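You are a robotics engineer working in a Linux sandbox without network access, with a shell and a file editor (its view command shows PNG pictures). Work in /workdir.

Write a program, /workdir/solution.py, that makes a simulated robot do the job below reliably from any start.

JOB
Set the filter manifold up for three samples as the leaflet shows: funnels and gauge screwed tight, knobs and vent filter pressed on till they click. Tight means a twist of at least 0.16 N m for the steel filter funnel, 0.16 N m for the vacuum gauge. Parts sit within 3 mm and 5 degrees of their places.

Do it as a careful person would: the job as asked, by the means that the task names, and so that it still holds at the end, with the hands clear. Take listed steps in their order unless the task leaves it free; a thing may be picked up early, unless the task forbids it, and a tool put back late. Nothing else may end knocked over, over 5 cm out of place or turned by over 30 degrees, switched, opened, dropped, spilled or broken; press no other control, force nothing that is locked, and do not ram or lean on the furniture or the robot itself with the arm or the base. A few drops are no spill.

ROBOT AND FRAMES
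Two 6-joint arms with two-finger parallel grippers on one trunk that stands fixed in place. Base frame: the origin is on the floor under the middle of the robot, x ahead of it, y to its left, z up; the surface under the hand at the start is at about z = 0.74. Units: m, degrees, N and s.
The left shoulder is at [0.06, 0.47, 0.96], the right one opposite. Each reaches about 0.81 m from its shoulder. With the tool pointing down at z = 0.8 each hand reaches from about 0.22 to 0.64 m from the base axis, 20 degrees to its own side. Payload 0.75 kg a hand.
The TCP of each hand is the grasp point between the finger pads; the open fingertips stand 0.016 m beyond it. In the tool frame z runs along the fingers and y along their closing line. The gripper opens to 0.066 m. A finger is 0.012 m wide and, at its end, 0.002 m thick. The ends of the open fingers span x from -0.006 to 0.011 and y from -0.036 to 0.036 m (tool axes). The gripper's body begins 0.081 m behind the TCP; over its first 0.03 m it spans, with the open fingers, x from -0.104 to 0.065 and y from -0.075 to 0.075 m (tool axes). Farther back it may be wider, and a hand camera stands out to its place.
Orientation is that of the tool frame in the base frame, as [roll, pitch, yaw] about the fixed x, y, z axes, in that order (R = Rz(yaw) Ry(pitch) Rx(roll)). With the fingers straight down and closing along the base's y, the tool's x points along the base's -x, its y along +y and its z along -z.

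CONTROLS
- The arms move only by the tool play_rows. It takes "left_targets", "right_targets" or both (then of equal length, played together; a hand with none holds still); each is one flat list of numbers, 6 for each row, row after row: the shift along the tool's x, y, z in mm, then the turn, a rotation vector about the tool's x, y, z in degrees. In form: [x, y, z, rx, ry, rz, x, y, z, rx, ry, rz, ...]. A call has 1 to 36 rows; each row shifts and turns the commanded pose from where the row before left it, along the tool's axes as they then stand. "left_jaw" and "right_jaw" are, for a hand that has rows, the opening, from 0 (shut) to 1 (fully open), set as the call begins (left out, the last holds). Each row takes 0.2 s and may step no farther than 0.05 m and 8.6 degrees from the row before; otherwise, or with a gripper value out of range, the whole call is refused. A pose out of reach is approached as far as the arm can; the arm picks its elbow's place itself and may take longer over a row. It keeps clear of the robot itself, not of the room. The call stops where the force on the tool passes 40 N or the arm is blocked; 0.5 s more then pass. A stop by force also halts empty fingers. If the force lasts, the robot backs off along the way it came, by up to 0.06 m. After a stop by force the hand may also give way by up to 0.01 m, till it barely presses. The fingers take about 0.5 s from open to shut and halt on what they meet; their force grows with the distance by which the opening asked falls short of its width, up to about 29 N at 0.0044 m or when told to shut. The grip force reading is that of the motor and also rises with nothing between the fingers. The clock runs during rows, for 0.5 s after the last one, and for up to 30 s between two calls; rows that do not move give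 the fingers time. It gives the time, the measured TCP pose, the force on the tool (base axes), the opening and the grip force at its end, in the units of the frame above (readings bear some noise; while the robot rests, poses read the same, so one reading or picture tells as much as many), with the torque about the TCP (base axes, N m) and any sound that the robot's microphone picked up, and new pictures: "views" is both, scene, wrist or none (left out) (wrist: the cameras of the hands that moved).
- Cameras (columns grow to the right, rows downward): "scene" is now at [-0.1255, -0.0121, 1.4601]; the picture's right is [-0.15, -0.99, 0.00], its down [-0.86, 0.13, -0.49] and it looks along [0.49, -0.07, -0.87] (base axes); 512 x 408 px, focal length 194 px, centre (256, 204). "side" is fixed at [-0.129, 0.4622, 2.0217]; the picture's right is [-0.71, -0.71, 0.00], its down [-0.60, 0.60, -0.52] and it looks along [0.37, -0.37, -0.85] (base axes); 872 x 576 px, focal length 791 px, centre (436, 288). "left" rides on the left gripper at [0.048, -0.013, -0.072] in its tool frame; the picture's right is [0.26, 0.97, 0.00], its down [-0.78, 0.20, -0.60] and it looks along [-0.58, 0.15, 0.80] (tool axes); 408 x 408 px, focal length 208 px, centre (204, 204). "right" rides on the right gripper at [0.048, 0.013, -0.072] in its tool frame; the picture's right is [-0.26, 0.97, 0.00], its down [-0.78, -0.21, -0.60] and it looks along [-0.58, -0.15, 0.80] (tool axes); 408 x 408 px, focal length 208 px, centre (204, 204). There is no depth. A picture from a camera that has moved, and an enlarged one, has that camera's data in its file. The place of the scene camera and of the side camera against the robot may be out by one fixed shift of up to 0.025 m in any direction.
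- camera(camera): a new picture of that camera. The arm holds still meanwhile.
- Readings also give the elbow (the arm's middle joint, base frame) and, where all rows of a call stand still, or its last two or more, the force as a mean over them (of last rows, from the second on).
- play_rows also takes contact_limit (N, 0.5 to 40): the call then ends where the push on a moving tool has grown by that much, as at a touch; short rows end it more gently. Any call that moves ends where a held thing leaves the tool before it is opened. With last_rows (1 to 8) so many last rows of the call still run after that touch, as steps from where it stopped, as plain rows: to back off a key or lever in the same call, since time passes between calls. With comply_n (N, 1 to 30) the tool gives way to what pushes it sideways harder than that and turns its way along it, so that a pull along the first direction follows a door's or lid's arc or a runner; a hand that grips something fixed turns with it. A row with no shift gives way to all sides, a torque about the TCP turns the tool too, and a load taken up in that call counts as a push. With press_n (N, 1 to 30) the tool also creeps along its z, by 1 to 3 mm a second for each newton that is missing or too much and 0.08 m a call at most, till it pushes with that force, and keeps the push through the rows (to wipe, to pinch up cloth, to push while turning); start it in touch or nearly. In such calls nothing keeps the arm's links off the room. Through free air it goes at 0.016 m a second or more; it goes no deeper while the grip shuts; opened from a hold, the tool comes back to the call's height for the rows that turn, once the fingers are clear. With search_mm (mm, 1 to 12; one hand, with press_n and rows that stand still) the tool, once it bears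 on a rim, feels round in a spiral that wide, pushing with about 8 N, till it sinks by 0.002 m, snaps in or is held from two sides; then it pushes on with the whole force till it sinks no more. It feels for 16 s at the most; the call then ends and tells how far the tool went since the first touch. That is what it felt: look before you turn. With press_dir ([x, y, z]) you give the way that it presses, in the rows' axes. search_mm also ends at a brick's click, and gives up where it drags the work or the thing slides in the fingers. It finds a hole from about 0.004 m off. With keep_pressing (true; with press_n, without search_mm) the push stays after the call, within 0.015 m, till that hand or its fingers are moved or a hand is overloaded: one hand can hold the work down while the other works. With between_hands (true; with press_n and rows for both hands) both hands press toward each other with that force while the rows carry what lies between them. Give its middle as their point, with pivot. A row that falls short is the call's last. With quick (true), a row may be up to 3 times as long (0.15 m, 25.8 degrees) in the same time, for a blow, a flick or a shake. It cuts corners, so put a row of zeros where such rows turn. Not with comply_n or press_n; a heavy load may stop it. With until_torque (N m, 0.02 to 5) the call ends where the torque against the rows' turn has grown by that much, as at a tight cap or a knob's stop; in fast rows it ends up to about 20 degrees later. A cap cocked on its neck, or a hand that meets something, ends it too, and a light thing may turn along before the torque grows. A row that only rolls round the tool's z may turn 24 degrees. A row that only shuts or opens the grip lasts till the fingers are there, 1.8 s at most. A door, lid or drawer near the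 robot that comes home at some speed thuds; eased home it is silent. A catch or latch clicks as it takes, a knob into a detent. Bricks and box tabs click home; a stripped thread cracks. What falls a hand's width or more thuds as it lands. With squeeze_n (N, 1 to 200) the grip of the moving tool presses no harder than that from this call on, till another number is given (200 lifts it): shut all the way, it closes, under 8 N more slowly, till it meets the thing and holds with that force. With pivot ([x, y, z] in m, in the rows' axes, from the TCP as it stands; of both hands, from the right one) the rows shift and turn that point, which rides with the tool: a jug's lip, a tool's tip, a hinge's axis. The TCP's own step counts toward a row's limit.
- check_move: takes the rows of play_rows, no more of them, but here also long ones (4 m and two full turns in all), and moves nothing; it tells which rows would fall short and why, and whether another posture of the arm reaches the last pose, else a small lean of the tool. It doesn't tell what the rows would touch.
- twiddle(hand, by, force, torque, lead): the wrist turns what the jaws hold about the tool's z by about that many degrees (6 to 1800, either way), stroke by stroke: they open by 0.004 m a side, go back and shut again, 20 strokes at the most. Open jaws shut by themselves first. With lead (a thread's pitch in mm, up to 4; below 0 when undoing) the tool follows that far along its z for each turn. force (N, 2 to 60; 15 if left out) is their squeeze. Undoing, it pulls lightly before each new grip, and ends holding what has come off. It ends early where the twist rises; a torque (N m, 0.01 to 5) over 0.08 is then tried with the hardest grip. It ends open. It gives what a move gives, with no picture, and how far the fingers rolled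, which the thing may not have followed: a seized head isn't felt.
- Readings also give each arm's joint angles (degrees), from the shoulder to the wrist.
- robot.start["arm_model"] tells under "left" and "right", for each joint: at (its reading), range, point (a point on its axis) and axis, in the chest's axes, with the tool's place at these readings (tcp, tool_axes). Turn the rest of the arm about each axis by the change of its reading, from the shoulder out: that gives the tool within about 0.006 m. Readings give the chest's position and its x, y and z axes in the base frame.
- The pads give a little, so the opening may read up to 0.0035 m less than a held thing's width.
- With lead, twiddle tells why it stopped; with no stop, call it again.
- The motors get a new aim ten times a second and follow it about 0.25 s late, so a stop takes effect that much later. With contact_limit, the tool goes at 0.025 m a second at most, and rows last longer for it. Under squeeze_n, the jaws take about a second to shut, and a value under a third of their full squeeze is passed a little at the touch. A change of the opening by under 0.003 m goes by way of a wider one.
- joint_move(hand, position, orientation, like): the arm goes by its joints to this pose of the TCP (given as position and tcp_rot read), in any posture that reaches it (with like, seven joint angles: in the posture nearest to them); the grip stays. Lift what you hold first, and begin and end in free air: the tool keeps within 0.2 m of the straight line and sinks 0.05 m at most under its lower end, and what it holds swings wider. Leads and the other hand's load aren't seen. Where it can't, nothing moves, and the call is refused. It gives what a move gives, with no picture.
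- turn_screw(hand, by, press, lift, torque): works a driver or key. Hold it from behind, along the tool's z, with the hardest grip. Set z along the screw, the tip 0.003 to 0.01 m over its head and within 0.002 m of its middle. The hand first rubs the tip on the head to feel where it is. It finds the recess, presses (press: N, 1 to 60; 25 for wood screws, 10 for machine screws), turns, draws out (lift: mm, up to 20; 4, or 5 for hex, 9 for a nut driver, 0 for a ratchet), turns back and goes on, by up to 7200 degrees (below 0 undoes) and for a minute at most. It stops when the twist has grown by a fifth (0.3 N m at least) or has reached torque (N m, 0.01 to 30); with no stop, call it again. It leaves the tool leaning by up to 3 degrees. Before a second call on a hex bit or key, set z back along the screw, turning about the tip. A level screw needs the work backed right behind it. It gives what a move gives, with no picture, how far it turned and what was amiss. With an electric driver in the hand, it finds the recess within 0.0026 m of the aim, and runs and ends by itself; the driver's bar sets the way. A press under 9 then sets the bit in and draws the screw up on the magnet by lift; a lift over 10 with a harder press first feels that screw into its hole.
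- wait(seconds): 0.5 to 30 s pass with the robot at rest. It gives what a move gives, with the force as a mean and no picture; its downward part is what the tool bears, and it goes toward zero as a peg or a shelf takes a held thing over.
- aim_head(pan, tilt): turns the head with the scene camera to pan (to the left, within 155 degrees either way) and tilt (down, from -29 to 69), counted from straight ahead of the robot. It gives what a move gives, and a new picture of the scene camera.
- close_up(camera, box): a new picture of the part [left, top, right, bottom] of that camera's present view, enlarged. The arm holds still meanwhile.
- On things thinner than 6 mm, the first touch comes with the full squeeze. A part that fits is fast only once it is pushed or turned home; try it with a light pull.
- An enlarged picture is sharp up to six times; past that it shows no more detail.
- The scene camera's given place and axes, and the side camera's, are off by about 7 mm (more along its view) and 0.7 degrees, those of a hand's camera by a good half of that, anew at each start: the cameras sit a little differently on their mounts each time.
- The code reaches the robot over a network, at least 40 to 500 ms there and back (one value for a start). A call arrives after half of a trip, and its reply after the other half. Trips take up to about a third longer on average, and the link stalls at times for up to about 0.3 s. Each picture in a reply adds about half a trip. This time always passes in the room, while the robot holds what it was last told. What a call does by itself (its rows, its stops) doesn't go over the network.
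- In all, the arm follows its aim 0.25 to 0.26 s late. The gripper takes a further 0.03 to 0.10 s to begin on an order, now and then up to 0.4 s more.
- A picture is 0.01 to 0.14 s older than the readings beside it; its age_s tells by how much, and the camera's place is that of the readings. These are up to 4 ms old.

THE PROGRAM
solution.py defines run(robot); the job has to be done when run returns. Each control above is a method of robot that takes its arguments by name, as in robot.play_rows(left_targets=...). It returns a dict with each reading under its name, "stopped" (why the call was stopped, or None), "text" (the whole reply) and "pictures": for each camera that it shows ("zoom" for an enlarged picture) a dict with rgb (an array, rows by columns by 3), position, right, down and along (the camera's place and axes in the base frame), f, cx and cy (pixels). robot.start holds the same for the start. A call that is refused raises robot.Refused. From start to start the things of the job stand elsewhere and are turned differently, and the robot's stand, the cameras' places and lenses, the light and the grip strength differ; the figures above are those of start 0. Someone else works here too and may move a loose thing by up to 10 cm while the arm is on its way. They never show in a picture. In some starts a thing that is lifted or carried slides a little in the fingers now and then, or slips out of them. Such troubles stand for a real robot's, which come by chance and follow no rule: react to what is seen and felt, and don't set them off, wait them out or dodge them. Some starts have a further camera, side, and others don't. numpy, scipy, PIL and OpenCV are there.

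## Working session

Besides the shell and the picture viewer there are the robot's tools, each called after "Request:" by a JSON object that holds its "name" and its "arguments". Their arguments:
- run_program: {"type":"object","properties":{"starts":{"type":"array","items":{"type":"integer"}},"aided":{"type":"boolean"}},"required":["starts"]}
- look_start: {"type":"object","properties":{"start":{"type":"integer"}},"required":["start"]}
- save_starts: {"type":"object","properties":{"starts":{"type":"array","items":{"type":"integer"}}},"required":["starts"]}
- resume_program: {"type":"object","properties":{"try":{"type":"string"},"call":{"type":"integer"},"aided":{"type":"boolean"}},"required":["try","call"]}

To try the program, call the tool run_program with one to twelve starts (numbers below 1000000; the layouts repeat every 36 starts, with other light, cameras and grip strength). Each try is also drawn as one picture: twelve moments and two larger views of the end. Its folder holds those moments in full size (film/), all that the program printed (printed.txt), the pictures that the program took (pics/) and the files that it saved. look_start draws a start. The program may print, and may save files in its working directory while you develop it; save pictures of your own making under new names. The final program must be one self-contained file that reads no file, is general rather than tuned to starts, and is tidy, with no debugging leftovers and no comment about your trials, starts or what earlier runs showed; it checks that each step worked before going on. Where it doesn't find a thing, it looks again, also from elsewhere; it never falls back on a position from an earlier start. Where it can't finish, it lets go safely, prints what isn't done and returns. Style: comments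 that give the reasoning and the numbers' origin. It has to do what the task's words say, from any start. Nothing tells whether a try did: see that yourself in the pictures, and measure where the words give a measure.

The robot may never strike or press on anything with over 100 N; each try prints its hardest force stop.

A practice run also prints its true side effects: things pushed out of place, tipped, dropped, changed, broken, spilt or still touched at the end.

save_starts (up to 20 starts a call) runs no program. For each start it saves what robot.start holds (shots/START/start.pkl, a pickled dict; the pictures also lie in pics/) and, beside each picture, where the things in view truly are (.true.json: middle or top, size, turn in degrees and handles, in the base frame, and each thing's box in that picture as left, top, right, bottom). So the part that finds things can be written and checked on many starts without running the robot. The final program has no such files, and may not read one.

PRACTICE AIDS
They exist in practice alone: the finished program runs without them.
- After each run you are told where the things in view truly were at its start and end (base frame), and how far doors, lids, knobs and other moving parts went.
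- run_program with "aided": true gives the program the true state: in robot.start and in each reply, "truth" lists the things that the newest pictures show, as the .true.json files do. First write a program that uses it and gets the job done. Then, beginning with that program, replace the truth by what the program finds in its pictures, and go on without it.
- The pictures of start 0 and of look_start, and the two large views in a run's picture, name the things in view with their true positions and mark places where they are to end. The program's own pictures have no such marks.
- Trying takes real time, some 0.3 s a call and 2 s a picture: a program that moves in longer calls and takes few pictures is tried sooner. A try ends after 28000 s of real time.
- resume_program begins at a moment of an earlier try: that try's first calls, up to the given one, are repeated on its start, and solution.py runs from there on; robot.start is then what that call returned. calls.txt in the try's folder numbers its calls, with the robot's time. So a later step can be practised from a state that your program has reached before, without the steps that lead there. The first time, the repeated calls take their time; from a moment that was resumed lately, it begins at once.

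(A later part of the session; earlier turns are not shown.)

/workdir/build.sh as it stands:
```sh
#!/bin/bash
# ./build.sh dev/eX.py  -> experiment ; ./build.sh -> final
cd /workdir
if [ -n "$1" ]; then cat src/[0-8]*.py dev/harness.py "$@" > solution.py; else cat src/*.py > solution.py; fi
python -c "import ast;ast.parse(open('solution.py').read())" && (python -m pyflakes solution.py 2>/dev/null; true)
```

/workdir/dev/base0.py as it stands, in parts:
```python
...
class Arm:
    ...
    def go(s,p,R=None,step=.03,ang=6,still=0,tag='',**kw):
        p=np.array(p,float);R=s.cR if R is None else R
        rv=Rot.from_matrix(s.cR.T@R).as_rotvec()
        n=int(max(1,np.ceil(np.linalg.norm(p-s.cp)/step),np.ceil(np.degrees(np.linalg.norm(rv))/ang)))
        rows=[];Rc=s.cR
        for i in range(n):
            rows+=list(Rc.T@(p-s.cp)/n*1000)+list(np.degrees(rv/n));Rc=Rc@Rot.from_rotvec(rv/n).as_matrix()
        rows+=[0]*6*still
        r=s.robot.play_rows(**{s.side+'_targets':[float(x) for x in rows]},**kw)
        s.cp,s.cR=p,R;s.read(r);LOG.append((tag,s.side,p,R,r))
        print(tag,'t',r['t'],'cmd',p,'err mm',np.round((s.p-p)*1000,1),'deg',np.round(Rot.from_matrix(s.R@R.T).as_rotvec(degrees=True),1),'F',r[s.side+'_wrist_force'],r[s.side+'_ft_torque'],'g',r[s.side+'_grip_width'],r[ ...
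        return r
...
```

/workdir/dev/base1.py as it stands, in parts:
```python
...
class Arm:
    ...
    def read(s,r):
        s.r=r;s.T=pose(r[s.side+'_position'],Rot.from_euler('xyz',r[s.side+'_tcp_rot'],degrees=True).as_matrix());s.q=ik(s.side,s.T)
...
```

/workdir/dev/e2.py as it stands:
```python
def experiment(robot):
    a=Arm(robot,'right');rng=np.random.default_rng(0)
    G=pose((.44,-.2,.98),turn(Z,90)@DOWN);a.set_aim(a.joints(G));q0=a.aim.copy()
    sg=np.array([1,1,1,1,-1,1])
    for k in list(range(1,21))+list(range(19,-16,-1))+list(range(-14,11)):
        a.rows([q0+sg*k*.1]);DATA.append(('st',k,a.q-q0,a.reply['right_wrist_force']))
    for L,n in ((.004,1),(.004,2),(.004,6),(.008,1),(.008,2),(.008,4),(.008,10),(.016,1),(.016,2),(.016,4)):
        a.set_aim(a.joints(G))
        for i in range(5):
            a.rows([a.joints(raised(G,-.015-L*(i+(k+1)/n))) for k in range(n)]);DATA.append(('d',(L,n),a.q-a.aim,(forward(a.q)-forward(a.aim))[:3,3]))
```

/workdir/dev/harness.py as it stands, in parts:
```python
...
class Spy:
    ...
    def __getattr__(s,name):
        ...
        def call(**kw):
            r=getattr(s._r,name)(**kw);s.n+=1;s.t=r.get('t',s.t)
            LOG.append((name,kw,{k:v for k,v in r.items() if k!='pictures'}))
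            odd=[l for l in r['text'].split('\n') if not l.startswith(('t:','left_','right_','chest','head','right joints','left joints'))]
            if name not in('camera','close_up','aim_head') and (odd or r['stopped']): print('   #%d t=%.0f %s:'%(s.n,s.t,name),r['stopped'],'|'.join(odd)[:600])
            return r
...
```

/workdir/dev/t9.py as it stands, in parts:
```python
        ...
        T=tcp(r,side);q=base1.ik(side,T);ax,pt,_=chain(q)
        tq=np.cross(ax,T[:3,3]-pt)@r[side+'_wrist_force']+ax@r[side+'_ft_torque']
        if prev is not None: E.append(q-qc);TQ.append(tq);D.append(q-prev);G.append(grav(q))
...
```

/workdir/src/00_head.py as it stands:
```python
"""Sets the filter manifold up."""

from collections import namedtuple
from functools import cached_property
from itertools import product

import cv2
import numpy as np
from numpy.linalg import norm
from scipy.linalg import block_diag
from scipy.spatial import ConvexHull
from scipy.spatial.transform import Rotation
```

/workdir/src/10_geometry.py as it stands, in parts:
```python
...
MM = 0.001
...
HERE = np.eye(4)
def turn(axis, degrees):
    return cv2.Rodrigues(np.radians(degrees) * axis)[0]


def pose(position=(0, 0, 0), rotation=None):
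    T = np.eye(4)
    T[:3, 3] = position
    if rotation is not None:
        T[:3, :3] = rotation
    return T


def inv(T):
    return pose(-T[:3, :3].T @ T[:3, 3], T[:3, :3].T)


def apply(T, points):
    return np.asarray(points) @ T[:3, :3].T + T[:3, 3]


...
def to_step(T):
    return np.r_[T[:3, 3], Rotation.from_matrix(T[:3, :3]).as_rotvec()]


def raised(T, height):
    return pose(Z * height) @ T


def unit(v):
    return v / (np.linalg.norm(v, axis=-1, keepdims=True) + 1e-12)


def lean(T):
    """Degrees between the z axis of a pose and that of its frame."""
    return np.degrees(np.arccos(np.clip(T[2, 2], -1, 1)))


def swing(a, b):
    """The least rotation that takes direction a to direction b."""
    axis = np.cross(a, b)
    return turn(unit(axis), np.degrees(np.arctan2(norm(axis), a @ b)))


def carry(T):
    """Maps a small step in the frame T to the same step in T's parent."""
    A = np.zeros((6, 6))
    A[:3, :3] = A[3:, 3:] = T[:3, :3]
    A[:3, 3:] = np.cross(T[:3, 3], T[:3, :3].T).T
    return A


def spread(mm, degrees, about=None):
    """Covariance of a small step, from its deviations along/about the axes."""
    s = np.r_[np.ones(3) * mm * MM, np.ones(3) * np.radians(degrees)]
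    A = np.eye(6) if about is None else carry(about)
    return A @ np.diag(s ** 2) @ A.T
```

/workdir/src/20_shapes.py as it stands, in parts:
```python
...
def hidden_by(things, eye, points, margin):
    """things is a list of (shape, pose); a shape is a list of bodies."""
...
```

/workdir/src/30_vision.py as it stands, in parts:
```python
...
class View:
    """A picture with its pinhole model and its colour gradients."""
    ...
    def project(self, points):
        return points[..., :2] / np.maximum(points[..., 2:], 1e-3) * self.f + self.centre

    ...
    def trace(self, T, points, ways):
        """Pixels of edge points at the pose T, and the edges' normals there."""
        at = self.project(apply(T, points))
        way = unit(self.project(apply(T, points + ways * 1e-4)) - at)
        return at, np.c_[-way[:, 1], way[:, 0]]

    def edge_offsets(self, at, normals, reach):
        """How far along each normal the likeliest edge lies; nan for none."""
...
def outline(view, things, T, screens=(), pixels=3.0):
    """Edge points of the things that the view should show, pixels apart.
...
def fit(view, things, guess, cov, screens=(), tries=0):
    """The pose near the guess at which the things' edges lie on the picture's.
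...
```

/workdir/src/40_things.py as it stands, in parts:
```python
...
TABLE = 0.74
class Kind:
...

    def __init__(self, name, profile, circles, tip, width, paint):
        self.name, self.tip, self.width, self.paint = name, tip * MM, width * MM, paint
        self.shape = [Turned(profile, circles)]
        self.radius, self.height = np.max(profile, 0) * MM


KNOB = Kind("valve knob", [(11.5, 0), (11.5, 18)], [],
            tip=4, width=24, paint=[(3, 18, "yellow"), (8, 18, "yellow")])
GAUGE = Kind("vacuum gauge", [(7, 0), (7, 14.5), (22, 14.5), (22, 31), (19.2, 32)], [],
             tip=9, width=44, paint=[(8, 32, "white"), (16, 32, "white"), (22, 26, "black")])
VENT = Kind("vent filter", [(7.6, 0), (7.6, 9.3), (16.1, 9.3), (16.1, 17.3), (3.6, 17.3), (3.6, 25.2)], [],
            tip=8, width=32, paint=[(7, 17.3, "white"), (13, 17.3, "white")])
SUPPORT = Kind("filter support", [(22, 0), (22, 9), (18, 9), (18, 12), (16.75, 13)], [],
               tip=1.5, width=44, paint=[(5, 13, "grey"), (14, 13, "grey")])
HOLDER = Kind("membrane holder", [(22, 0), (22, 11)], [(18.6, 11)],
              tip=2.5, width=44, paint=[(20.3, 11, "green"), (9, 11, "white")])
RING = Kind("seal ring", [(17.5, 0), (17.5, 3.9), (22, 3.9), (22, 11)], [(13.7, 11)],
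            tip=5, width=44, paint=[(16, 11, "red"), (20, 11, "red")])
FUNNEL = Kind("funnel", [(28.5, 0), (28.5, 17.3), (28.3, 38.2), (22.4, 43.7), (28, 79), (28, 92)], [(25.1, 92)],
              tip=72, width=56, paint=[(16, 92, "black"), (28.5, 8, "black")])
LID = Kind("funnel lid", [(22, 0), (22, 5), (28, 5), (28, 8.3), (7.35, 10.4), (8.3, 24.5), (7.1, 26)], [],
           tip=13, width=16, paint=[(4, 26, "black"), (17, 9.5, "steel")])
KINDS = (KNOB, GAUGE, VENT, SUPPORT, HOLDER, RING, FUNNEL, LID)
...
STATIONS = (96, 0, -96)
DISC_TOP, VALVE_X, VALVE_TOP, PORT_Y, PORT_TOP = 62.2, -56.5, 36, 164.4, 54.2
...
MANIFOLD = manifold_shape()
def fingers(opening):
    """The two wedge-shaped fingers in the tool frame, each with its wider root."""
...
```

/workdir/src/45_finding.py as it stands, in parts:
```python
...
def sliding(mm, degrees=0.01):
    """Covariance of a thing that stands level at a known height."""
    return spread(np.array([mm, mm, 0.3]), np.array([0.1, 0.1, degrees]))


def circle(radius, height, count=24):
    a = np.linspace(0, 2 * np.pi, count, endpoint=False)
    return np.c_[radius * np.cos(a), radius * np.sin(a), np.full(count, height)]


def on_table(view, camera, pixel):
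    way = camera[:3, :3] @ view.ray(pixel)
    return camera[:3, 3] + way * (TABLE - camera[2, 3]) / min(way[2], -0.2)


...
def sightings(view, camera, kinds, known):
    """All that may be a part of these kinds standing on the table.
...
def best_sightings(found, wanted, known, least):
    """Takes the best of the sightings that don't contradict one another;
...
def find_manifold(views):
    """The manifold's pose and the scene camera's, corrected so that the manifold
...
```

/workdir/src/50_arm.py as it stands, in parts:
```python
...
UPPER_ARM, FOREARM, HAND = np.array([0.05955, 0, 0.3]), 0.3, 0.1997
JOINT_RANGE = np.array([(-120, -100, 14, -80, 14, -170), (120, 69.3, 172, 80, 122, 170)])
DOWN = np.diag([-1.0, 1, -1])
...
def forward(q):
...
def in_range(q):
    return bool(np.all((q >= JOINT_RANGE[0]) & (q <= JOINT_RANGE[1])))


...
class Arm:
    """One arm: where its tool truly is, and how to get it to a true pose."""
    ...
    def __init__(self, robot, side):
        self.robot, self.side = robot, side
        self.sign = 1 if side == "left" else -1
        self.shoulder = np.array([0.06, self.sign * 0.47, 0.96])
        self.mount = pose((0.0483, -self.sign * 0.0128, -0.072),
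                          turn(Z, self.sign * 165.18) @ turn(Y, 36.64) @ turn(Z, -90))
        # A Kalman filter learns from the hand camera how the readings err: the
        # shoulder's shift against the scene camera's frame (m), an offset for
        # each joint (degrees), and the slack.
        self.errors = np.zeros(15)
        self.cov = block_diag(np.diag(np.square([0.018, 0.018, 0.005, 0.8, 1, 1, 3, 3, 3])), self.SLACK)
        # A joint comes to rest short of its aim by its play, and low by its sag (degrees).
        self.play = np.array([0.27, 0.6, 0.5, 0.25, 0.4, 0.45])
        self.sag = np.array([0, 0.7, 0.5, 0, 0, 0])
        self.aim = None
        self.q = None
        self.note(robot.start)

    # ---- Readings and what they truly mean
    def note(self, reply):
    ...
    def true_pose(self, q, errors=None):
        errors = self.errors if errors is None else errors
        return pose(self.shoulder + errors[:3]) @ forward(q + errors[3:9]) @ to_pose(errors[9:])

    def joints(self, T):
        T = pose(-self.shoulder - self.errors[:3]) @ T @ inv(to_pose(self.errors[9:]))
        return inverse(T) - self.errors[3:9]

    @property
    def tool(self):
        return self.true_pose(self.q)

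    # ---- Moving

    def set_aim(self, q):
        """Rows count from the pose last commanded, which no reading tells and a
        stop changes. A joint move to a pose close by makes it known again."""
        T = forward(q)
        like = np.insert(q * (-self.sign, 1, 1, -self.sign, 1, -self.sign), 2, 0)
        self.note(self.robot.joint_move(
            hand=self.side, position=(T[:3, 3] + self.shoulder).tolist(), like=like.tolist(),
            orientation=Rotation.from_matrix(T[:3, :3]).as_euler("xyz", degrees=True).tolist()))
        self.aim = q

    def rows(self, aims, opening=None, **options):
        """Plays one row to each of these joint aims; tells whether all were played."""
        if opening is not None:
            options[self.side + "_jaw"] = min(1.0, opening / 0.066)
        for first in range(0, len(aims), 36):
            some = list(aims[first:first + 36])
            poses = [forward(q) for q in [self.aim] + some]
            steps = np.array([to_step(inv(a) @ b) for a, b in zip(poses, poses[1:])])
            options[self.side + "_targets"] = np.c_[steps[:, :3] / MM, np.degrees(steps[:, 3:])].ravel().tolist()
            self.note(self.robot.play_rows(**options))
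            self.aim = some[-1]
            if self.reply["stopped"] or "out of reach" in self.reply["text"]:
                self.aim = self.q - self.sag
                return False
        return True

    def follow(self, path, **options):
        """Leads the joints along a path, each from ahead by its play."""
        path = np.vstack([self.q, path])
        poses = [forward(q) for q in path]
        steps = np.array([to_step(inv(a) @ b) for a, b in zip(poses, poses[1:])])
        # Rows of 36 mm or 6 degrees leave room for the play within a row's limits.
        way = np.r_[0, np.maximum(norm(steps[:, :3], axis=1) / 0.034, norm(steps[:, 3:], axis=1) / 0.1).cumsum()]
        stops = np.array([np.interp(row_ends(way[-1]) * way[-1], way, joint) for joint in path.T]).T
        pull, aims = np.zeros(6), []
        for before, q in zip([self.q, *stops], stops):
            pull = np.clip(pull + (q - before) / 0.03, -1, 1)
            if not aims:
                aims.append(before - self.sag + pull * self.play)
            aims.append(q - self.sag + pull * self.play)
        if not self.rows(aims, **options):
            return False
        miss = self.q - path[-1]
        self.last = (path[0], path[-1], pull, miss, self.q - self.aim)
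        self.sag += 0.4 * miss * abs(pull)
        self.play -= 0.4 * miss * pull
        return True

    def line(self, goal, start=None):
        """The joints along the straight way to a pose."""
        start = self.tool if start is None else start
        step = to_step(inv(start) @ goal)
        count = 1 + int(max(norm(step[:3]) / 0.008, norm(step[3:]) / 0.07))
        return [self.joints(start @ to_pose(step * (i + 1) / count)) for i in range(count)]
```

View /workdir/v/a.png

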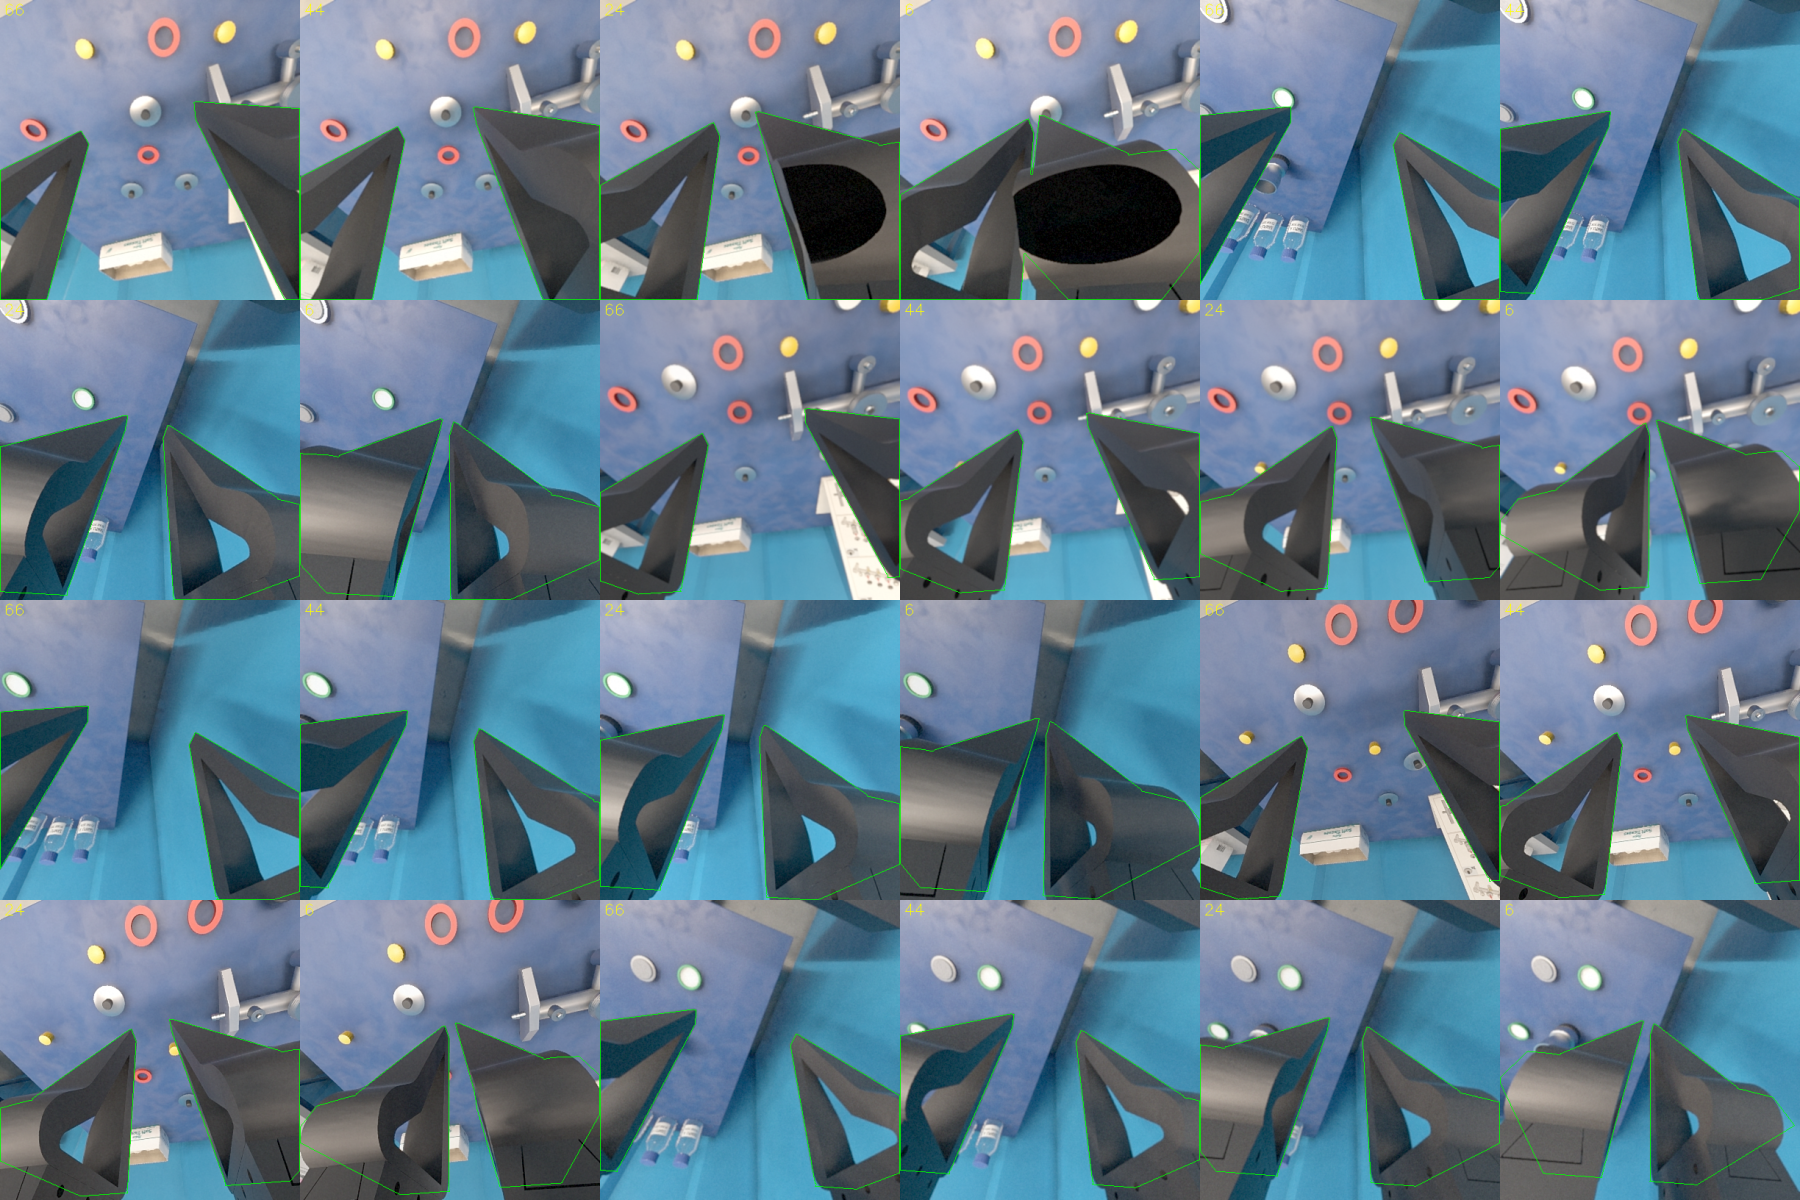

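```bash
cd /workdir && python - <<'E'
s=open('src/40_things.py').read()
s=s.replace('''    def __init__(self, name, profile, circles, tip, width, paint):
        self.name, self.tip, self.width, self.paint = name, tip * MM, width * MM, paint
''','''    def __init__(self, name, profile, circles, tip, width, paint, fixing="laid"):
        self.name, self.tip, self.width = name, tip * MM, width * MM
        self.paint, self.fixing = paint, fixing
''')
s=s.replace('(8, 18, "yellow")])','(8, 18, "yellow")], fixing="pressed")').replace('(13, 17.3, "white")])','(13, 17.3, "white")], fixing="pressed")')
s=s.replace('(22, 26, "black")])','(22, 26, "black")], fixing="screwed")').replace('(28.5, 8, "black")])','(28.5, 8, "black")], fixing="screwed")').replace('tip=72','tip=68')
open('src/40_things.py','w').write(s)

s=open('src/50_arm.py').read()
s=s.replace('''        # A joint comes to rest short of its aim by its play, and low by its sag (degrees).
        self.play = np.array([0.27, 0.6, 0.5, 0.25, 0.4, 0.45])
        self.sag = np.array([0, 0.7, 0.5, 0, 0, 0])
        self.aim = None
        self.q = None
        self.note(robot.start)
''','''        # What moves have taught about sag and play, beyond the usual values.
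        self.more_sag, self.more_play = np.zeros(6), np.zeros(6)
        self.load = None  # the part in the fingers,
        self.held = None  # and its pose in the tool frame
        self.q = None
        self.note(robot.start)
        self.lose_aim()
''')
s=s.replace('''    # ---- Moving
''','''    @property
    def camera(self):
        return self.tool @ self.mount

    # ---- Looking

    def view(self):
        return View(self.robot.camera(camera=self.side)["pictures"][self.side])

    def find_camera(self, view):
        """Finds how the camera sits on the hand, from where it sees the fingers."""
        f = fit(view, [(fingers(self.opening), HERE)], inv(self.mount), spread(3.5, 0.3, self.mount), tries=80)
        if f.share > 0.65:
            self.mount = inv(f.T)
        return f.share > 0.65

    def screens(self, things):
        """The fingers, their load and these things, in the camera's frame."""
        own = [(fingers(self.opening), HERE)] + ([(self.load.kind.shape, self.held)] if self.load else [])
        world = inv(self.camera)
        return [(shape, inv(self.mount) @ T) for shape, T in own] + [(shape, world @ T) for shape, T in things]

    def sway(self, T):
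        """How each of the filter's errors seems to move a thing at T."""
        back = inv(self.tool)
        steps = [to_step(back @ self.true_pose(self.q, self.errors + 1e-5 * e)) / 1e-5 for e in np.eye(15)]
        return -carry(inv(back @ T)) @ np.transpose(steps)

    def sight(self, view, things, T, doubt, others, tries):
        """Fits things that are believed at T, give or take the covariance doubt."""
        J = self.sway(T)
        return fit(view, things, inv(self.camera) @ T, J @ self.cov @ J.T + doubt, self.screens(others), tries)

    def learn(self, f, T, doubt):
        """Takes the arm's share of what a sighting showed; gives the things' new pose."""
        J = self.sway(T)
        before = J @ self.cov @ J.T + doubt
        gain = self.cov @ J.T @ np.linalg.inv(before)
        self.errors = self.errors + gain @ to_step(inv(T) @ self.camera @ f.T)
        self.cov = self.cov - gain @ (before - f.cov) @ gain.T
        self.cov = (self.cov + self.cov.T) / 2
        return self.camera @ f.T

    # ---- Moving

    def sag(self, q):
        """Degrees by which the joints hang beyond their aim; the shoulder's grows with the reach."""
        return self.more_sag + (0, 2.35 * norm(forward(q)[:2, 3]), 0.5, 0, 0, 0)

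    def play(self, q):
        """Degrees by which friction stops the joints short of where they would hang."""
        return self.more_play + (0.22, 1.45 * norm(forward(q)[:2, 3]), 0.48, 0.12, 0.15, 0.25)

    def lose_aim(self):
        self.aim, self.aim_known = self.q - self.sag(self.q), False
''')
s=s.replace("        self.aim = q\n","        self.aim, self.aim_known = q, True\n")
s=s.replace("                self.aim = self.q - self.sag\n","                self.lose_aim()\n")
s=s.replace("aims.append(before - self.sag + pull * self.play)","aims.append(before - self.sag(before) + pull * self.play(before))")
s=s.replace("aims.append(q - self.sag + pull * self.play)","aims.append(q - self.sag(q) + pull * self.play(q))")
s=s.replace("def follow(self, path, **options):","def follow(self, path, free=True, **options):")
s=s.replace('''        miss = self.q - path[-1]
        self.last = (path[0], path[-1], pull, miss, self.q - self.aim)
        self.sag += 0.4 * miss * abs(pull)
        self.play -= 0.4 * miss * pull
''','''        if free:
            miss = np.clip(self.q - path[-1], -1, 1)
            self.more_sag = np.clip(self.more_sag + 0.45 * miss * abs(pull), -2, 2)
            self.more_play = np.clip(self.more_play - 0.12 * miss * pull, -0.12, 0.4)
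''')
s+='''    def move(self, goal, **options):
        return self.follow(self.line(goal), **options)

    def jaws(self, opening):
        """Three still rows cover the gripper's delay and its travel."""
        return self.rows([self.aim] * 3, opening)

'''
open('src/50_arm.py','w').write(s)
E
cat > src/60_bench.py <<'E'

# --------------------------------------------------------------------------
# What stands where
# --------------------------------------------------------------------------

class Trouble(Exception):
    """A step did not work; it may be tried again."""


class Part:
    def __init__(self, kind, T):
        self.kind, self.pose = kind, T


# pose: in the manifold's frame; entry: how far above it the part first meets what takes it.
Seat = namedtuple("Seat", "kind pose entry")


def leaflet_steps():
    """The seats, step by step in the leaflet's order."""
    def seats(kind, x, ys, z, entry):
        return [Seat(kind, pose(np.array([x, y, z]) * MM), entry * MM) for y in ys]

    return [seats(KNOB, VALVE_X, STATIONS, VALVE_TOP, 10),
            seats(GAUGE, 0, [PORT_Y], PORT_TOP, 10.5) + seats(VENT, 0, [-PORT_Y], PORT_TOP, 8),
            seats(SUPPORT, 0, STATIONS, DISC_TOP, 5),
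            seats(HOLDER, 0, STATIONS, DISC_TOP + 9, 4),
            seats(RING, 0, STATIONS, DISC_TOP + 16, 4),
            seats(FUNNEL, 0, STATIONS, DISC_TOP - 10, 37),
            seats(LID, 0, STATIONS, DISC_TOP + 77, 5)]


class Bench:
    """The table's contents, in the frame of the scene camera's first look."""

    def __init__(self, robot):
        self.robot = robot
        self.manifold = self.camera = self.overview = None
        self.loose, self.filled, self.walls = [], [], np.zeros((0, 2))

    def assembly(self):
        """The manifold and what is on it, in its own frame."""
        return [(MANIFOLD, HERE)] + [(seat.kind.shape, seat.pose) for seat in self.filled]

    def fixed_things(self):
        return [(shape, self.manifold @ T) for shape, T in self.assembly()]

    def loose_things(self, but=None):
        return [(part.kind.shape, part.pose) for part in self.loose if part is not but]

    def close_up(self, corners):
        at = self.overview.project(apply(inv(self.overview.told), corners))
        box = np.r_[np.maximum(at.min(0), 0), np.minimum(at.max(0), self.overview.size)]
        return View(self.robot.close_up(camera="scene", box=box.astype(int).tolist())["pictures"]["zoom"])

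    def survey(self):
        """Finds the loose parts in six close-ups that cover the arms' reach."""
        if self.overview is None:
            self.overview = View(self.robot.aim_head(pan=-15, tilt=55)["pictures"]["scene"])
        views = [self.close_up(list(product((x, x + 0.3), (y, y + 0.46), (TABLE, TABLE + 0.06))))
                 for x in (0.15, 0.45) for y in (0.02, -0.44, -0.9)]
        if self.manifold is None:
            found = find_manifold(views)
            if found is None:
                raise Trouble("the manifold is not in sight")
            self.manifold, self.camera = found
        known = self.fixed_things()
        wanted = Counter(seat.kind for step in leaflet_steps() for seat in step)
        wanted -= Counter(seat.kind for seat in self.filled)
        found = [s for view in views for s in sightings(view, self.camera, wanted, known)]
        self.loose = [Part(s.kind, s.pose) for s in best_sightings(found, wanted, known, 0.3)]
        if not len(self.walls):
            self.walls = self.find_walls(views[3:])

    def find_walls(self, views):
        """The outlines, on the table, of the pale things at the back: leaflet, bottles, box."""
        points = [np.zeros((0, 3))]
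        for view in views:
            pale = cv2.morphologyEx(np.uint8(view.rgb.min(2) > 150), cv2.MORPH_CLOSE, np.ones((7, 7)))
            for contour in cv2.findContours(pale, cv2.RETR_EXTERNAL, cv2.CHAIN_APPROX_NONE)[0]:
                if cv2.contourArea(contour) > 800:
                    points.append([on_table(view, self.camera, pixel) for pixel in contour[::8, 0]])
        points = np.vstack(points)
        points = points[(points[:, 0] > self.manifold[0, 3] + 0.12) & (points[:, 0] < 0.92)]
        ours = hidden_by(self.fixed_things() + self.loose_things(), self.camera[:3, 3], points, 6 * MM)
        return np.unique((points[~ours, :2] / 0.01).round(), axis=0) * 0.01

    def posts(self, but=None):
        """All that is in the way, as upright cylinders: x, y, radius, top."""
        own = [(0, y, 16, 42) for y in range(-215, 200, 20)]
        own += [(x, y, 11, top) for y in (-197, 197) for x, top in zip(range(-60, 61, 20), (24, 40, 48, 48, 48, 40, 24))]
        own += [(0, y, 11, PORT_TOP + 10) for y in (-PORT_Y, PORT_Y)]
        own += [post for y in STATIONS for post in ((0, y, 24, DISC_TOP + 3), (VALVE_X, y, 12, VALVE_TOP + 10))]
        own = np.array(own) * MM
        tops, radii = [apply(self.manifold, own[:, [0, 1, 3]])], [own[:, 2]]
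        parts = [Part(seat.kind, self.manifold @ seat.pose) for seat in self.filled]
        for part in parts + [part for part in self.loose if part is not but]:
            tops.append([apply(part.pose, Z * part.kind.height)])
            radii.append([part.kind.radius])
        tops.append(np.c_[self.walls, np.full(len(self.walls), TABLE + 0.27)])
        radii.append(np.full(len(self.walls), 5 * MM))
        tops = np.vstack(tops)
        return np.c_[tops[:, :2], np.concatenate(radii), tops[:, 2]]

E
sed -i 's/^from collections import namedtuple/from collections import Counter, namedtuple/' src/00_head.py
cat > src/65_plan.py <<'E'

# --------------------------------------------------------------------------
# Choosing grips and ways that touch nothing
# --------------------------------------------------------------------------

def hand_points(opening):
    """Points on the hand's outside, in the tool frame, as side views of it show it."""
    points = []
    for z in np.linspace(16, -54, 8):
        back = (16 - z) / 70
        for x in np.linspace(-1 - 26 * back, 9 + 22 * back, 2 + int(3 * back)):
            points += [(x, side * (opening / MM / 2 + y), z) for side in (1, -1) for y in (6 * back, 2 + 27 * back)]
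    rail, camera = ((-27, 27), (-76, 76), (-95, -58)), ((40, 68), (-25, 25), (-90, -62))
    bracket, wrist = ((-105, -45), (-30, 30), (-125, -81)), ((-38, 38), (-38, 38), (-225, -125))
    for box in (rail, camera, bracket, wrist):
        grid = np.array(list(product(*[np.linspace(a, b, 2 + (b - a) // 25) for a, b in box])))
        points += [p for p in grid if any(value in ends for value, ends in zip(p, box))]
    return np.array(points) * MM


def bulk(kind, held):
    """Points on a held part, in the tool frame."""
    return apply(held, np.vstack([circle(kind.radius, z, 10) for z in (0, kind.height / 2, kind.height)]))


def clearance(arm, q, points, posts):
    """The least gap between the things around and the forearm or these points of the tool."""
    tool = arm.true_pose(q)
    shoulder = arm.shoulder + arm.errors[:3]
    elbow = shoulder + turn(Z, q[0]) @ turn(Y, q[1]) @ UPPER_ARM
    forearm = np.linspace(apply(tool, -Z * HAND), elbow, 12) - Z * 0.035
    cloud = np.vstack([apply(tool, points), forearm])
    # Only the fingers may come near the table. The robot's own plate ends
    # 0.085 m ahead of the shoulders and 0.06 m below them.
    gaps = [cloud[:len(points)][points[:, 2] < -0.05, 2].min() - TABLE,
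            np.maximum(cloud[:, 0] - shoulder[0] - 0.085, cloud[:, 2] - shoulder[2] + 0.06).min(), 0.05]
    low, high = cloud.min(0) - 0.08, cloud.max(0) + 0.08
    posts = posts[np.all((posts[:, :2] > low[:2]) & (posts[:, :2] < high[:2]), axis=1) & (posts[:, 3] > low[2] + 0.03)]
    if len(posts):
        gaps.append(np.maximum(cdist(cloud[:, :2], posts[:, :2]) - posts[:, 2], cloud[:, 2:] - posts[:, 3]).min())
    return min(gaps)


def grip_pose(kind, tilt):
    """A part in the tool frame, gripped with the tool tilted about its closing line."""
    # Flat parts lie in the middle of the fingertips, screwed ones on the wrist's axis.
    point = np.array([0.5, 0, 2] if kind.fixing == "screwed" else [4, 0, 13]) * MM
    R = turn(Y, -tilt) @ DOWN
    tips = (np.array([(-1, 0, 16), (9, 0, 16)]) * MM - point) @ R.T
    return inv(pose(Z * (kind.tip - tips[:, 2].min()) - R @ point, R))


def open_for(kind):
    return min(0.066, kind.width + 0.016)


def tool_for(place, yaw, held):
    """The tool's pose when the part that it holds stands upright at a place."""
    return pose(place, turn(Z, yaw)) @ inv(held)


Stance = namedtuple("Stance", "cost yaw")


def stances(arm, place, held, opening, posts, rise=0.035):
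    """The yaws at which the hand can come down on a place, the roomiest first."""
    points = hand_points(opening)
    found = []
    for yaw in range(-180, 180, 15):
        tool = tool_for(place, yaw, held)
        q = arm.joints(tool)
        if in_range(q) and in_range(arm.joints(raised(tool, rise))):
            gap = clearance(arm, q, points, posts)
            if gap > 4 * MM:
                stretch = max(0, q[1] - 62) / 5
                found.append(Stance(0.04 / min(gap, 0.025) + stretch + (q[5] / 150) ** 2, yaw))
    return sorted(found)


def lifted(arm, q, height):
    """The joints on the way straight up to a height, drawn in as far as the reach demands."""
    tool, path = arm.true_pose(q), []
    inward = unit((arm.shoulder - tool[:3, 3]) * (1, 1, 0))
    count = 1 + int(max(0, height - tool[2, 3]) / 0.01)
    for z in np.linspace(tool[2, 3], max(height, tool[2, 3]), count + 1)[1:]:
        tool[2, 3] = z
        while arm.joints(tool)[2] < min(q[2], 25) - 0.5:
            tool[:3, 3] += inward * 0.5 * MM
        path.append(np.clip(arm.joints(tool), *JOINT_RANGE))
    return path


def route(arm, goal, opening, posts):
    """Up, across and down to the goal joints, no higher than it takes to clear all by 25 mm."""
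    points = hand_points(max(opening, arm.opening))
    if arm.load:
        points = np.vstack([points, bulk(arm.load.kind, arm.held)])
    best = (-np.inf, None)
    for height in max(arm.tool[2, 3], arm.true_pose(goal)[2, 3]) + np.arange(0, 0.2, 0.015):
        up, down = lifted(arm, arm.q, height), lifted(arm, goal, height)
        share = np.linspace(0, 1, 3 + int(abs(down[-1] - up[-1])[:3].max() / 2.5 + abs(down[-1] - up[-1])[5] / 12))
        # With the arm drawn in on the way, it passes in front of what is too tall to cross.
        for drawn_in in (0, 15, 30):
            across = [up[-1] + t * (down[-1] - up[-1]) + np.sin(np.pi * t) * drawn_in * np.array([0, -1, 1.5, 0, -0.5, 0])
                      for t in share]
            across = np.clip(across, *JOINT_RANGE)
            gaps = [clearance(arm, q, points, posts) for q in across]
            # A wall beside either end can't be got away from by rising.
            walls = posts[posts[:, 3] > TABLE + 0.25]
            wanted = min(0.025, *[clearance(arm, q, points, walls) - 2 * MM for q in (arm.q, goal)])
            if min(gaps) > best[0] + MM:
                best = (min(gaps), [*up, *across[1:-1], *down[::-1], goal])
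            if min(gaps) >= wanted:
                return [*up, *across[1:-1], *down[::-1], goal]
    return best[1]

E
sed -i 's/^from scipy.spatial import ConvexHull/from scipy.spatial import ConvexHull\nfrom scipy.spatial.distance import cdist/' src/00_head.py
```

```text
(no output)
```

```bash
cd /workdir && cat > src/70_job.py <<'E'

# --------------------------------------------------------------------------
# Handling the parts
# --------------------------------------------------------------------------

class Job:
    def __init__(self, robot):
        self.robot = robot
        self.bench = Bench(robot)
        self.left, self.right = self.arms = Arm(robot, "left"), Arm(robot, "right")

    def prepare(self):
        for arm in self.arms:
            arm.set_aim(self.parked(arm))
        self.bench.survey()
        self.calibrate(self.left, (-0.1, 0.27, 0.2), -75)
        self.calibrate(self.right, (-0.08, -0.08, 0.18), 45)

    @staticmethod
    def parked(arm):
        """Drawn in and turned aside, out of the scene camera's view of the table."""
        return np.array([8 if arm.side == "left" else -45, -18, 121, 0, 77, 0])

    def travel(self, arm, goal, opening=None):
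        other = self.left if arm is self.right else self.right
        if other.q[0] * other.sign < -12 and goal[0] * arm.sign < -12:
            self.travel(other, self.parked(other))
        if not arm.aim_known:
            arm.set_aim(arm.aim)
        if not arm.follow(route(arm, goal, opening or 0, self.bench.posts()), opening=opening):
            raise Trouble(f"the {arm.side} arm was stopped on its way")

    def calibrate(self, arm, place, yaw):
        self.travel(arm, arm.joints(self.bench.manifold @ pose(place, turn(Z, yaw) @ DOWN)), 0.066)
        view = arm.view()
        if not (arm.find_camera(View(self.robot.start["pictures"][arm.side])) or arm.find_camera(view)):
            raise Trouble(f"the {arm.side} camera does not show the fingers")
        if not self.sight_manifold(arm, view, 200):
            raise Trouble(f"the {arm.side} camera does not show the manifold")

    def sight_manifold(self, arm, view, tries=30):
        bench, doubt = self.bench, sliding(0.3, 0.05)
        f = arm.sight(view, bench.assembly(), bench.manifold, doubt, bench.loose_things(), tries)
        if f.share < 0.45:
            return False
        T = arm.learn(f, bench.manifold, doubt)
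        bench.manifold = pose((*T[:2, 3], TABLE), swing(T[:3, 2], Z) @ T[:3, :3])
        return True

    def sight_part(self, arm, part, tries=30):
        view, doubt = arm.view(), sliding(5)
        others = self.bench.fixed_things() + self.bench.loose_things(but=part)
        f = arm.sight(view, [(part.kind.shape, HERE)], part.pose, doubt, others, tries)
        if f.share < 0.45:
            raise Trouble(f"the {part.kind.name} is not where it was")
        part.pose = pose((*arm.learn(f, part.pose, doubt)[:2, 3], part.pose[2, 3]))

    def sight_load(self, arm, view):
        kind = arm.load.kind
        grip = inv(arm.held) @ pose(Z * 0.01)
        cov = spread(np.array([1.5, 0.4, 1.5]), np.array([1, 3, 0.3]), grip)
        f = fit(view, [(kind.shape, HERE)], inv(arm.mount) @ arm.held, cov, arm.screens([])[:1], 12)
        if f.share < 0.4:
            raise Trouble(f"the {kind.name} has slipped")
        arm.held = arm.mount @ f.T

    def pick(self, arm, part, yaw, tilt):
        kind, held = part.kind, grip_pose(part.kind, tilt)
        clear = kind.height - kind.tip

        def grasp():
            return tool_for(part.pose[:3, 3], yaw, held)

        self.travel(arm, arm.joints(raised(grasp(), clear + 0.025)), open_for(kind))
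        self.sight_part(arm, part)
        above = raised(grasp(), clear + 0.008)
        arm.follow(arm.line(above) + arm.line(raised(grasp(), 0.004), above))
        self.sight_part(arm, part, 6)
        for _ in range(3):
            arm.move(grasp())
            if np.all(abs(inv(grasp()) @ arm.tool)[:3, 3] < np.array([1.5, 2, 1]) * MM):
                break
        arm.held = inv(arm.tool) @ pose(part.pose[:3, 3], turn(Z, yaw))
        arm.held[1, 3] = 0
        arm.jaws(0)
        if abs(arm.opening - kind.width) > 0.005:
            raise Trouble(f"the fingers missed the {kind.name}")
        arm.load = part
        self.bench.loose.remove(part)

    def hover(self, arm, seat, yaw):
        bench = self.bench

        def goal(height):
            return tool_for(apply(bench.manifold, seat.pose[:3, 3]) + Z * height, yaw, arm.held)

        self.travel(arm, arm.joints(goal(seat.entry + 0.025)))
        for height in (0.006, 0.0025):
            view = arm.view()
            self.sight_load(arm, view)
            self.sight_manifold(arm, view)
            arm.move(goal(seat.entry + height))

    def offset(self, arm, seat):
        return (inv(self.bench.manifold @ seat.pose) @ arm.tool @ arm.held)[:3, 3]

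E
cat >> dev/harness.py <<'E'
_fit=fit;NF=[0];SHOW=[False]
def fit(view,things,guess,cov,screens=(),tries=0):
    f=_fit(view,things,guess,cov,screens,tries)
    who=sys._getframe(1).f_code.co_name
    if who in('sightings','find_manifold'): return f
    if who=='sight': who=sys._getframe(2).f_code.co_name
    name=next((k.name.split()[-1] for k in KINDS if k.shape is things[0][0]),'')
    d=to_step(inv(guess)@f.T)*U
    print('   #%d fit %s %s sh %.2f n %d sur %.1f'%(SPY.n,who,name,f.share,f.count,f.surprise),d.round(1))
    DATA.append(('fit',SPY.n,who,name,guess,cov,tuple(f)))
    if not hasattr(view,'im'): view.im=cv2.resize(view.rgb[:,:,::-1],None,fx=2,fy=2,interpolation=cv2.INTER_CUBIC);view.k=0;view.n=SPY.n
    p,w=outline(view,things,f.T,screens)
    if len(p):
        at,n=view.trace(f.T,p,w)
        for a,k in zip(at,view.edge_offsets(at,n,2)): cv2.circle(view.im,tuple(np.rint(((a+.5)*2-.5)*16).astype(int)),16,(0,255,0) if abs(k)<.8 else (255,0,255),-1,cv2.LINE_8,4)
    view.k+=1;cv2.putText(view.im,'%s %s %.2f'%(who,name,f.share),(150,30*view.k),0,.9,(0,255,255),2)
    cv2.imwrite('f%04d.jpg'%view.n,view.im)
    return f
def say(job,arm,tag,seat=None):
    r=arm.reply;s=arm.side
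    print('#%d t=%.0f %s'%(SPY.n,SPY.t,tag),'off %s lean %.1f'%(job.offset(arm,seat)*1e3,lean(arm.tool@arm.held)) if seat else arm.tool[:3,3]*1e3,'w %.1f g %.0f'%(arm.opening*1e3,r[s+'_grasp_force']),'F',r[s+'_wrist_force'],'M',r[s+'_ft_torque'],'e',arm.q-arm.aim)
def true_near(robot,p,n=1):
    T=robot.camera(camera='scene').get('truth') or []
    T=T['things'] if isinstance(T,dict) else T
    for t in sorted(T,key=lambda t:norm(t['centre']-p))[:n]: print('   TRUE',t['name'],t['centre'],'tilt',t['tilt'],'yaw',t['yaw'],t['foot_top_z'])
def save(job,name):
    b=job.bench;S=[s for st in leaflet_steps() for s in st]
    pickle.dump(dict(arms=[{k:v for k,v in a.__dict__.items() if k not in('robot','reply','load')}|dict(load=a.load and KINDS.index(a.load.kind)) for a in job.arms],
      bench={k:v for k,v in b.__dict__.items() if k not in('robot','loose','filled','overview')},ov=b.overview.__dict__,
      loose=[(KINDS.index(p.kind),p.pose) for p in b.loose],filled=[next(i for i,s in enumerate(S) if s.kind is f.kind and np.allclose(s.pose[:2],f.pose[:2])) for f in b.filled]),open(name+'.pkl','wb'));print('SAVED',name,'at call',SPY.n)
def restore(robot,blob):
    import base64,zlib
    d=pickle.loads(zlib.decompress(base64.b64decode(blob)));job=Job(robot);S=[s for st in leaflet_steps() for s in st]
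    for a,s in zip(job.arms,d['arms']):
        a.__dict__.update(s);a.load=None if s['load'] is None else Part(KINDS[s['load']],I)
    b=job.bench;b.__dict__.update(d['bench']);b.overview=View.__new__(View);b.overview.__dict__.update(d['ov'])
    b.loose=[Part(KINDS[k],T) for k,T in d['loose']];b.filled=[S[i] for i in d['filled']]
    return job
E
sed -i "s/ov=b.overview.__dict__,/ov={k:getattr(b.overview,k) for k in('f','centre','size','told')},/" dev/harness.py
cat > dev/e3.py <<'E'
def experiment(robot):
    job=Job(robot);job.prepare();a=job.right;b=job.bench
    print([(p.kind.name,p.pose[:2,3].round(3).tolist()) for p in b.loose],len(b.walls))
    for x in job.arms: print(x.errors[:3]*1e3,x.errors[3:9])
    for i,seat in enumerate(leaflet_steps()[0]):
        part=next(p for p in b.loose if p.kind is KNOB)
        st=stances(a,part.pose[:3,3],grip_pose(KNOB,0),open_for(KNOB),b.posts(part))[0]
        job.pick(a,part,st.yaw,0);say(job,a,'picked');print(to_step(a.held)*U)
        yaw=(-45,120,60)[i]
        job.hover(a,seat,yaw);say(job,a,'hover',seat);true_near(robot,a.tool[:3,3])
        G=tool_for(apply(b.manifold,seat.pose[:3,3]),yaw,a.held)
        a.move(raised(G,-.002),free=False);say(job,a,'in',seat);true_near(robot,a.tool[:3,3]);a.view()
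        for F in (4,8,14,22,30):
            a.rows([a.aim]*8,press_n=F);say(job,a,'press %d'%F,seat)
            if 'click' in a.reply['text']: break
        true_near(robot,a.tool[:3,3]);a.view()
        a.lose_aim();a.set_aim(a.aim);say(job,a,'relax',seat)
        a.jaws(open_for(KNOB));a.load=None;b.filled.append(seat)
        a.move(raised(a.tool,.035));job.sight_manifold(a,a.view());true_near(robot,a.tool[:3,3])
        save(job,'k%d'%i)
E
./build.sh dev/e3.py; cat > p.sh <<'E'
#!/bin/bash
d=$(ls -d /workdir/runs/${1:-*}* | tail -1); grep -v '^$' $d/printed.txt | tr -s ' ' | sed 's/\[ /[/g' | cut -c1-${2:-330}
E
chmod +x p.sh
```

```text
(no output)
```

Request:
{"name": "run_program", "arguments": {"starts": [0], "aided": true}}

```text
start 0: the program ran to its end; ended at 176 s after 96 calls; force stops 0; side effects: none; picture: runs/010_start0/film.png
truly, at the start (base frame, m): steel filter support middle [0.275, 0.211, 0.746], turned -34.0 degrees; green membrane holder middle [0.662, 0.197, 0.745], turned -72.0 degrees; red seal ring middle [0.367, -0.732, 0.745], turned 32.0 degrees; funnel lid middle [0.607, -0.482, 0.753], turned 47.0 degrees; steel filter support middle [0.481, 0.147, 0.746], turned 177.0 degrees; green membrane holder middle [0.4, 0.077, 0.745], turned 55.0 degrees; red seal ring middle [0.495, -0.544, 0.745], turned -91.0 degrees; funnel lid middle [0.405, -0.517, 0.753], turned -106.0 degrees; steel filter support middle [0.307, 0.084, 0.746], turned 161.0 degrees; green membrane holder middle [0.394, 0.323, 0.745], turned -69.0 degrees; red seal ring middle [0.311, -0.456, 0.745], turned -10.0 degrees; funnel lid middle [0.59, -0.621, 0.753], turned 6.0 degrees; steel filter funnel middle [0.572, 0.067, 0.786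], turned -180.0 degrees; yellow valve knob middle [0.461, -0.697, 0.749], turned 86.0 degrees; steel filter funnel middle [0.57, -0.108, 0.786], turned -124.0 degrees; yellow valve knob middle [0.332, -0.374, 0.749], turned -93.0 degrees
truly, at the end (base frame, m): steel filter support middle [0.275, 0.211, 0.746], turned -34.0 degrees; green membrane holder middle [0.662, 0.197, 0.745], turned -72.0 degrees; red seal ring middle [0.367, -0.732, 0.745], turned 32.0 degrees; funnel lid middle [0.607, -0.482, 0.753], turned 47.0 degrees; steel filter support middle [0.481, 0.147, 0.746], turned 177.0 degrees; green membrane holder middle [0.4, 0.077, 0.745], turned 55.0 degrees; red seal ring middle [0.495, -0.544, 0.745], turned -91.0 degrees; funnel lid middle [0.405, -0.517, 0.753], turned -106.0 degrees; steel filter support middle [0.307, 0.084, 0.746], turned 161.0 degrees; green membrane holder middle [0.394, 0.323, 0.745], turned -69.0 degrees; red seal ring middle [0.311, -0.456, 0.745], turned -10.0 degrees; funnel lid middle [0.59, -0.621, 0.753], turned 6.0 degrees; steel filter funnel middle [0.572, 0.067, 0.786], turned -180.0 degrees; yellow valve knob middle [0.379, -0.2, 0.789], turned -124.0 degrees; steel filter funnel middle [0.57, -0.108, 0.786], turned -124.0 degrees; yellow valve knob middle [0.379, -0.295, 0.789], turned -3.0 degrees
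```

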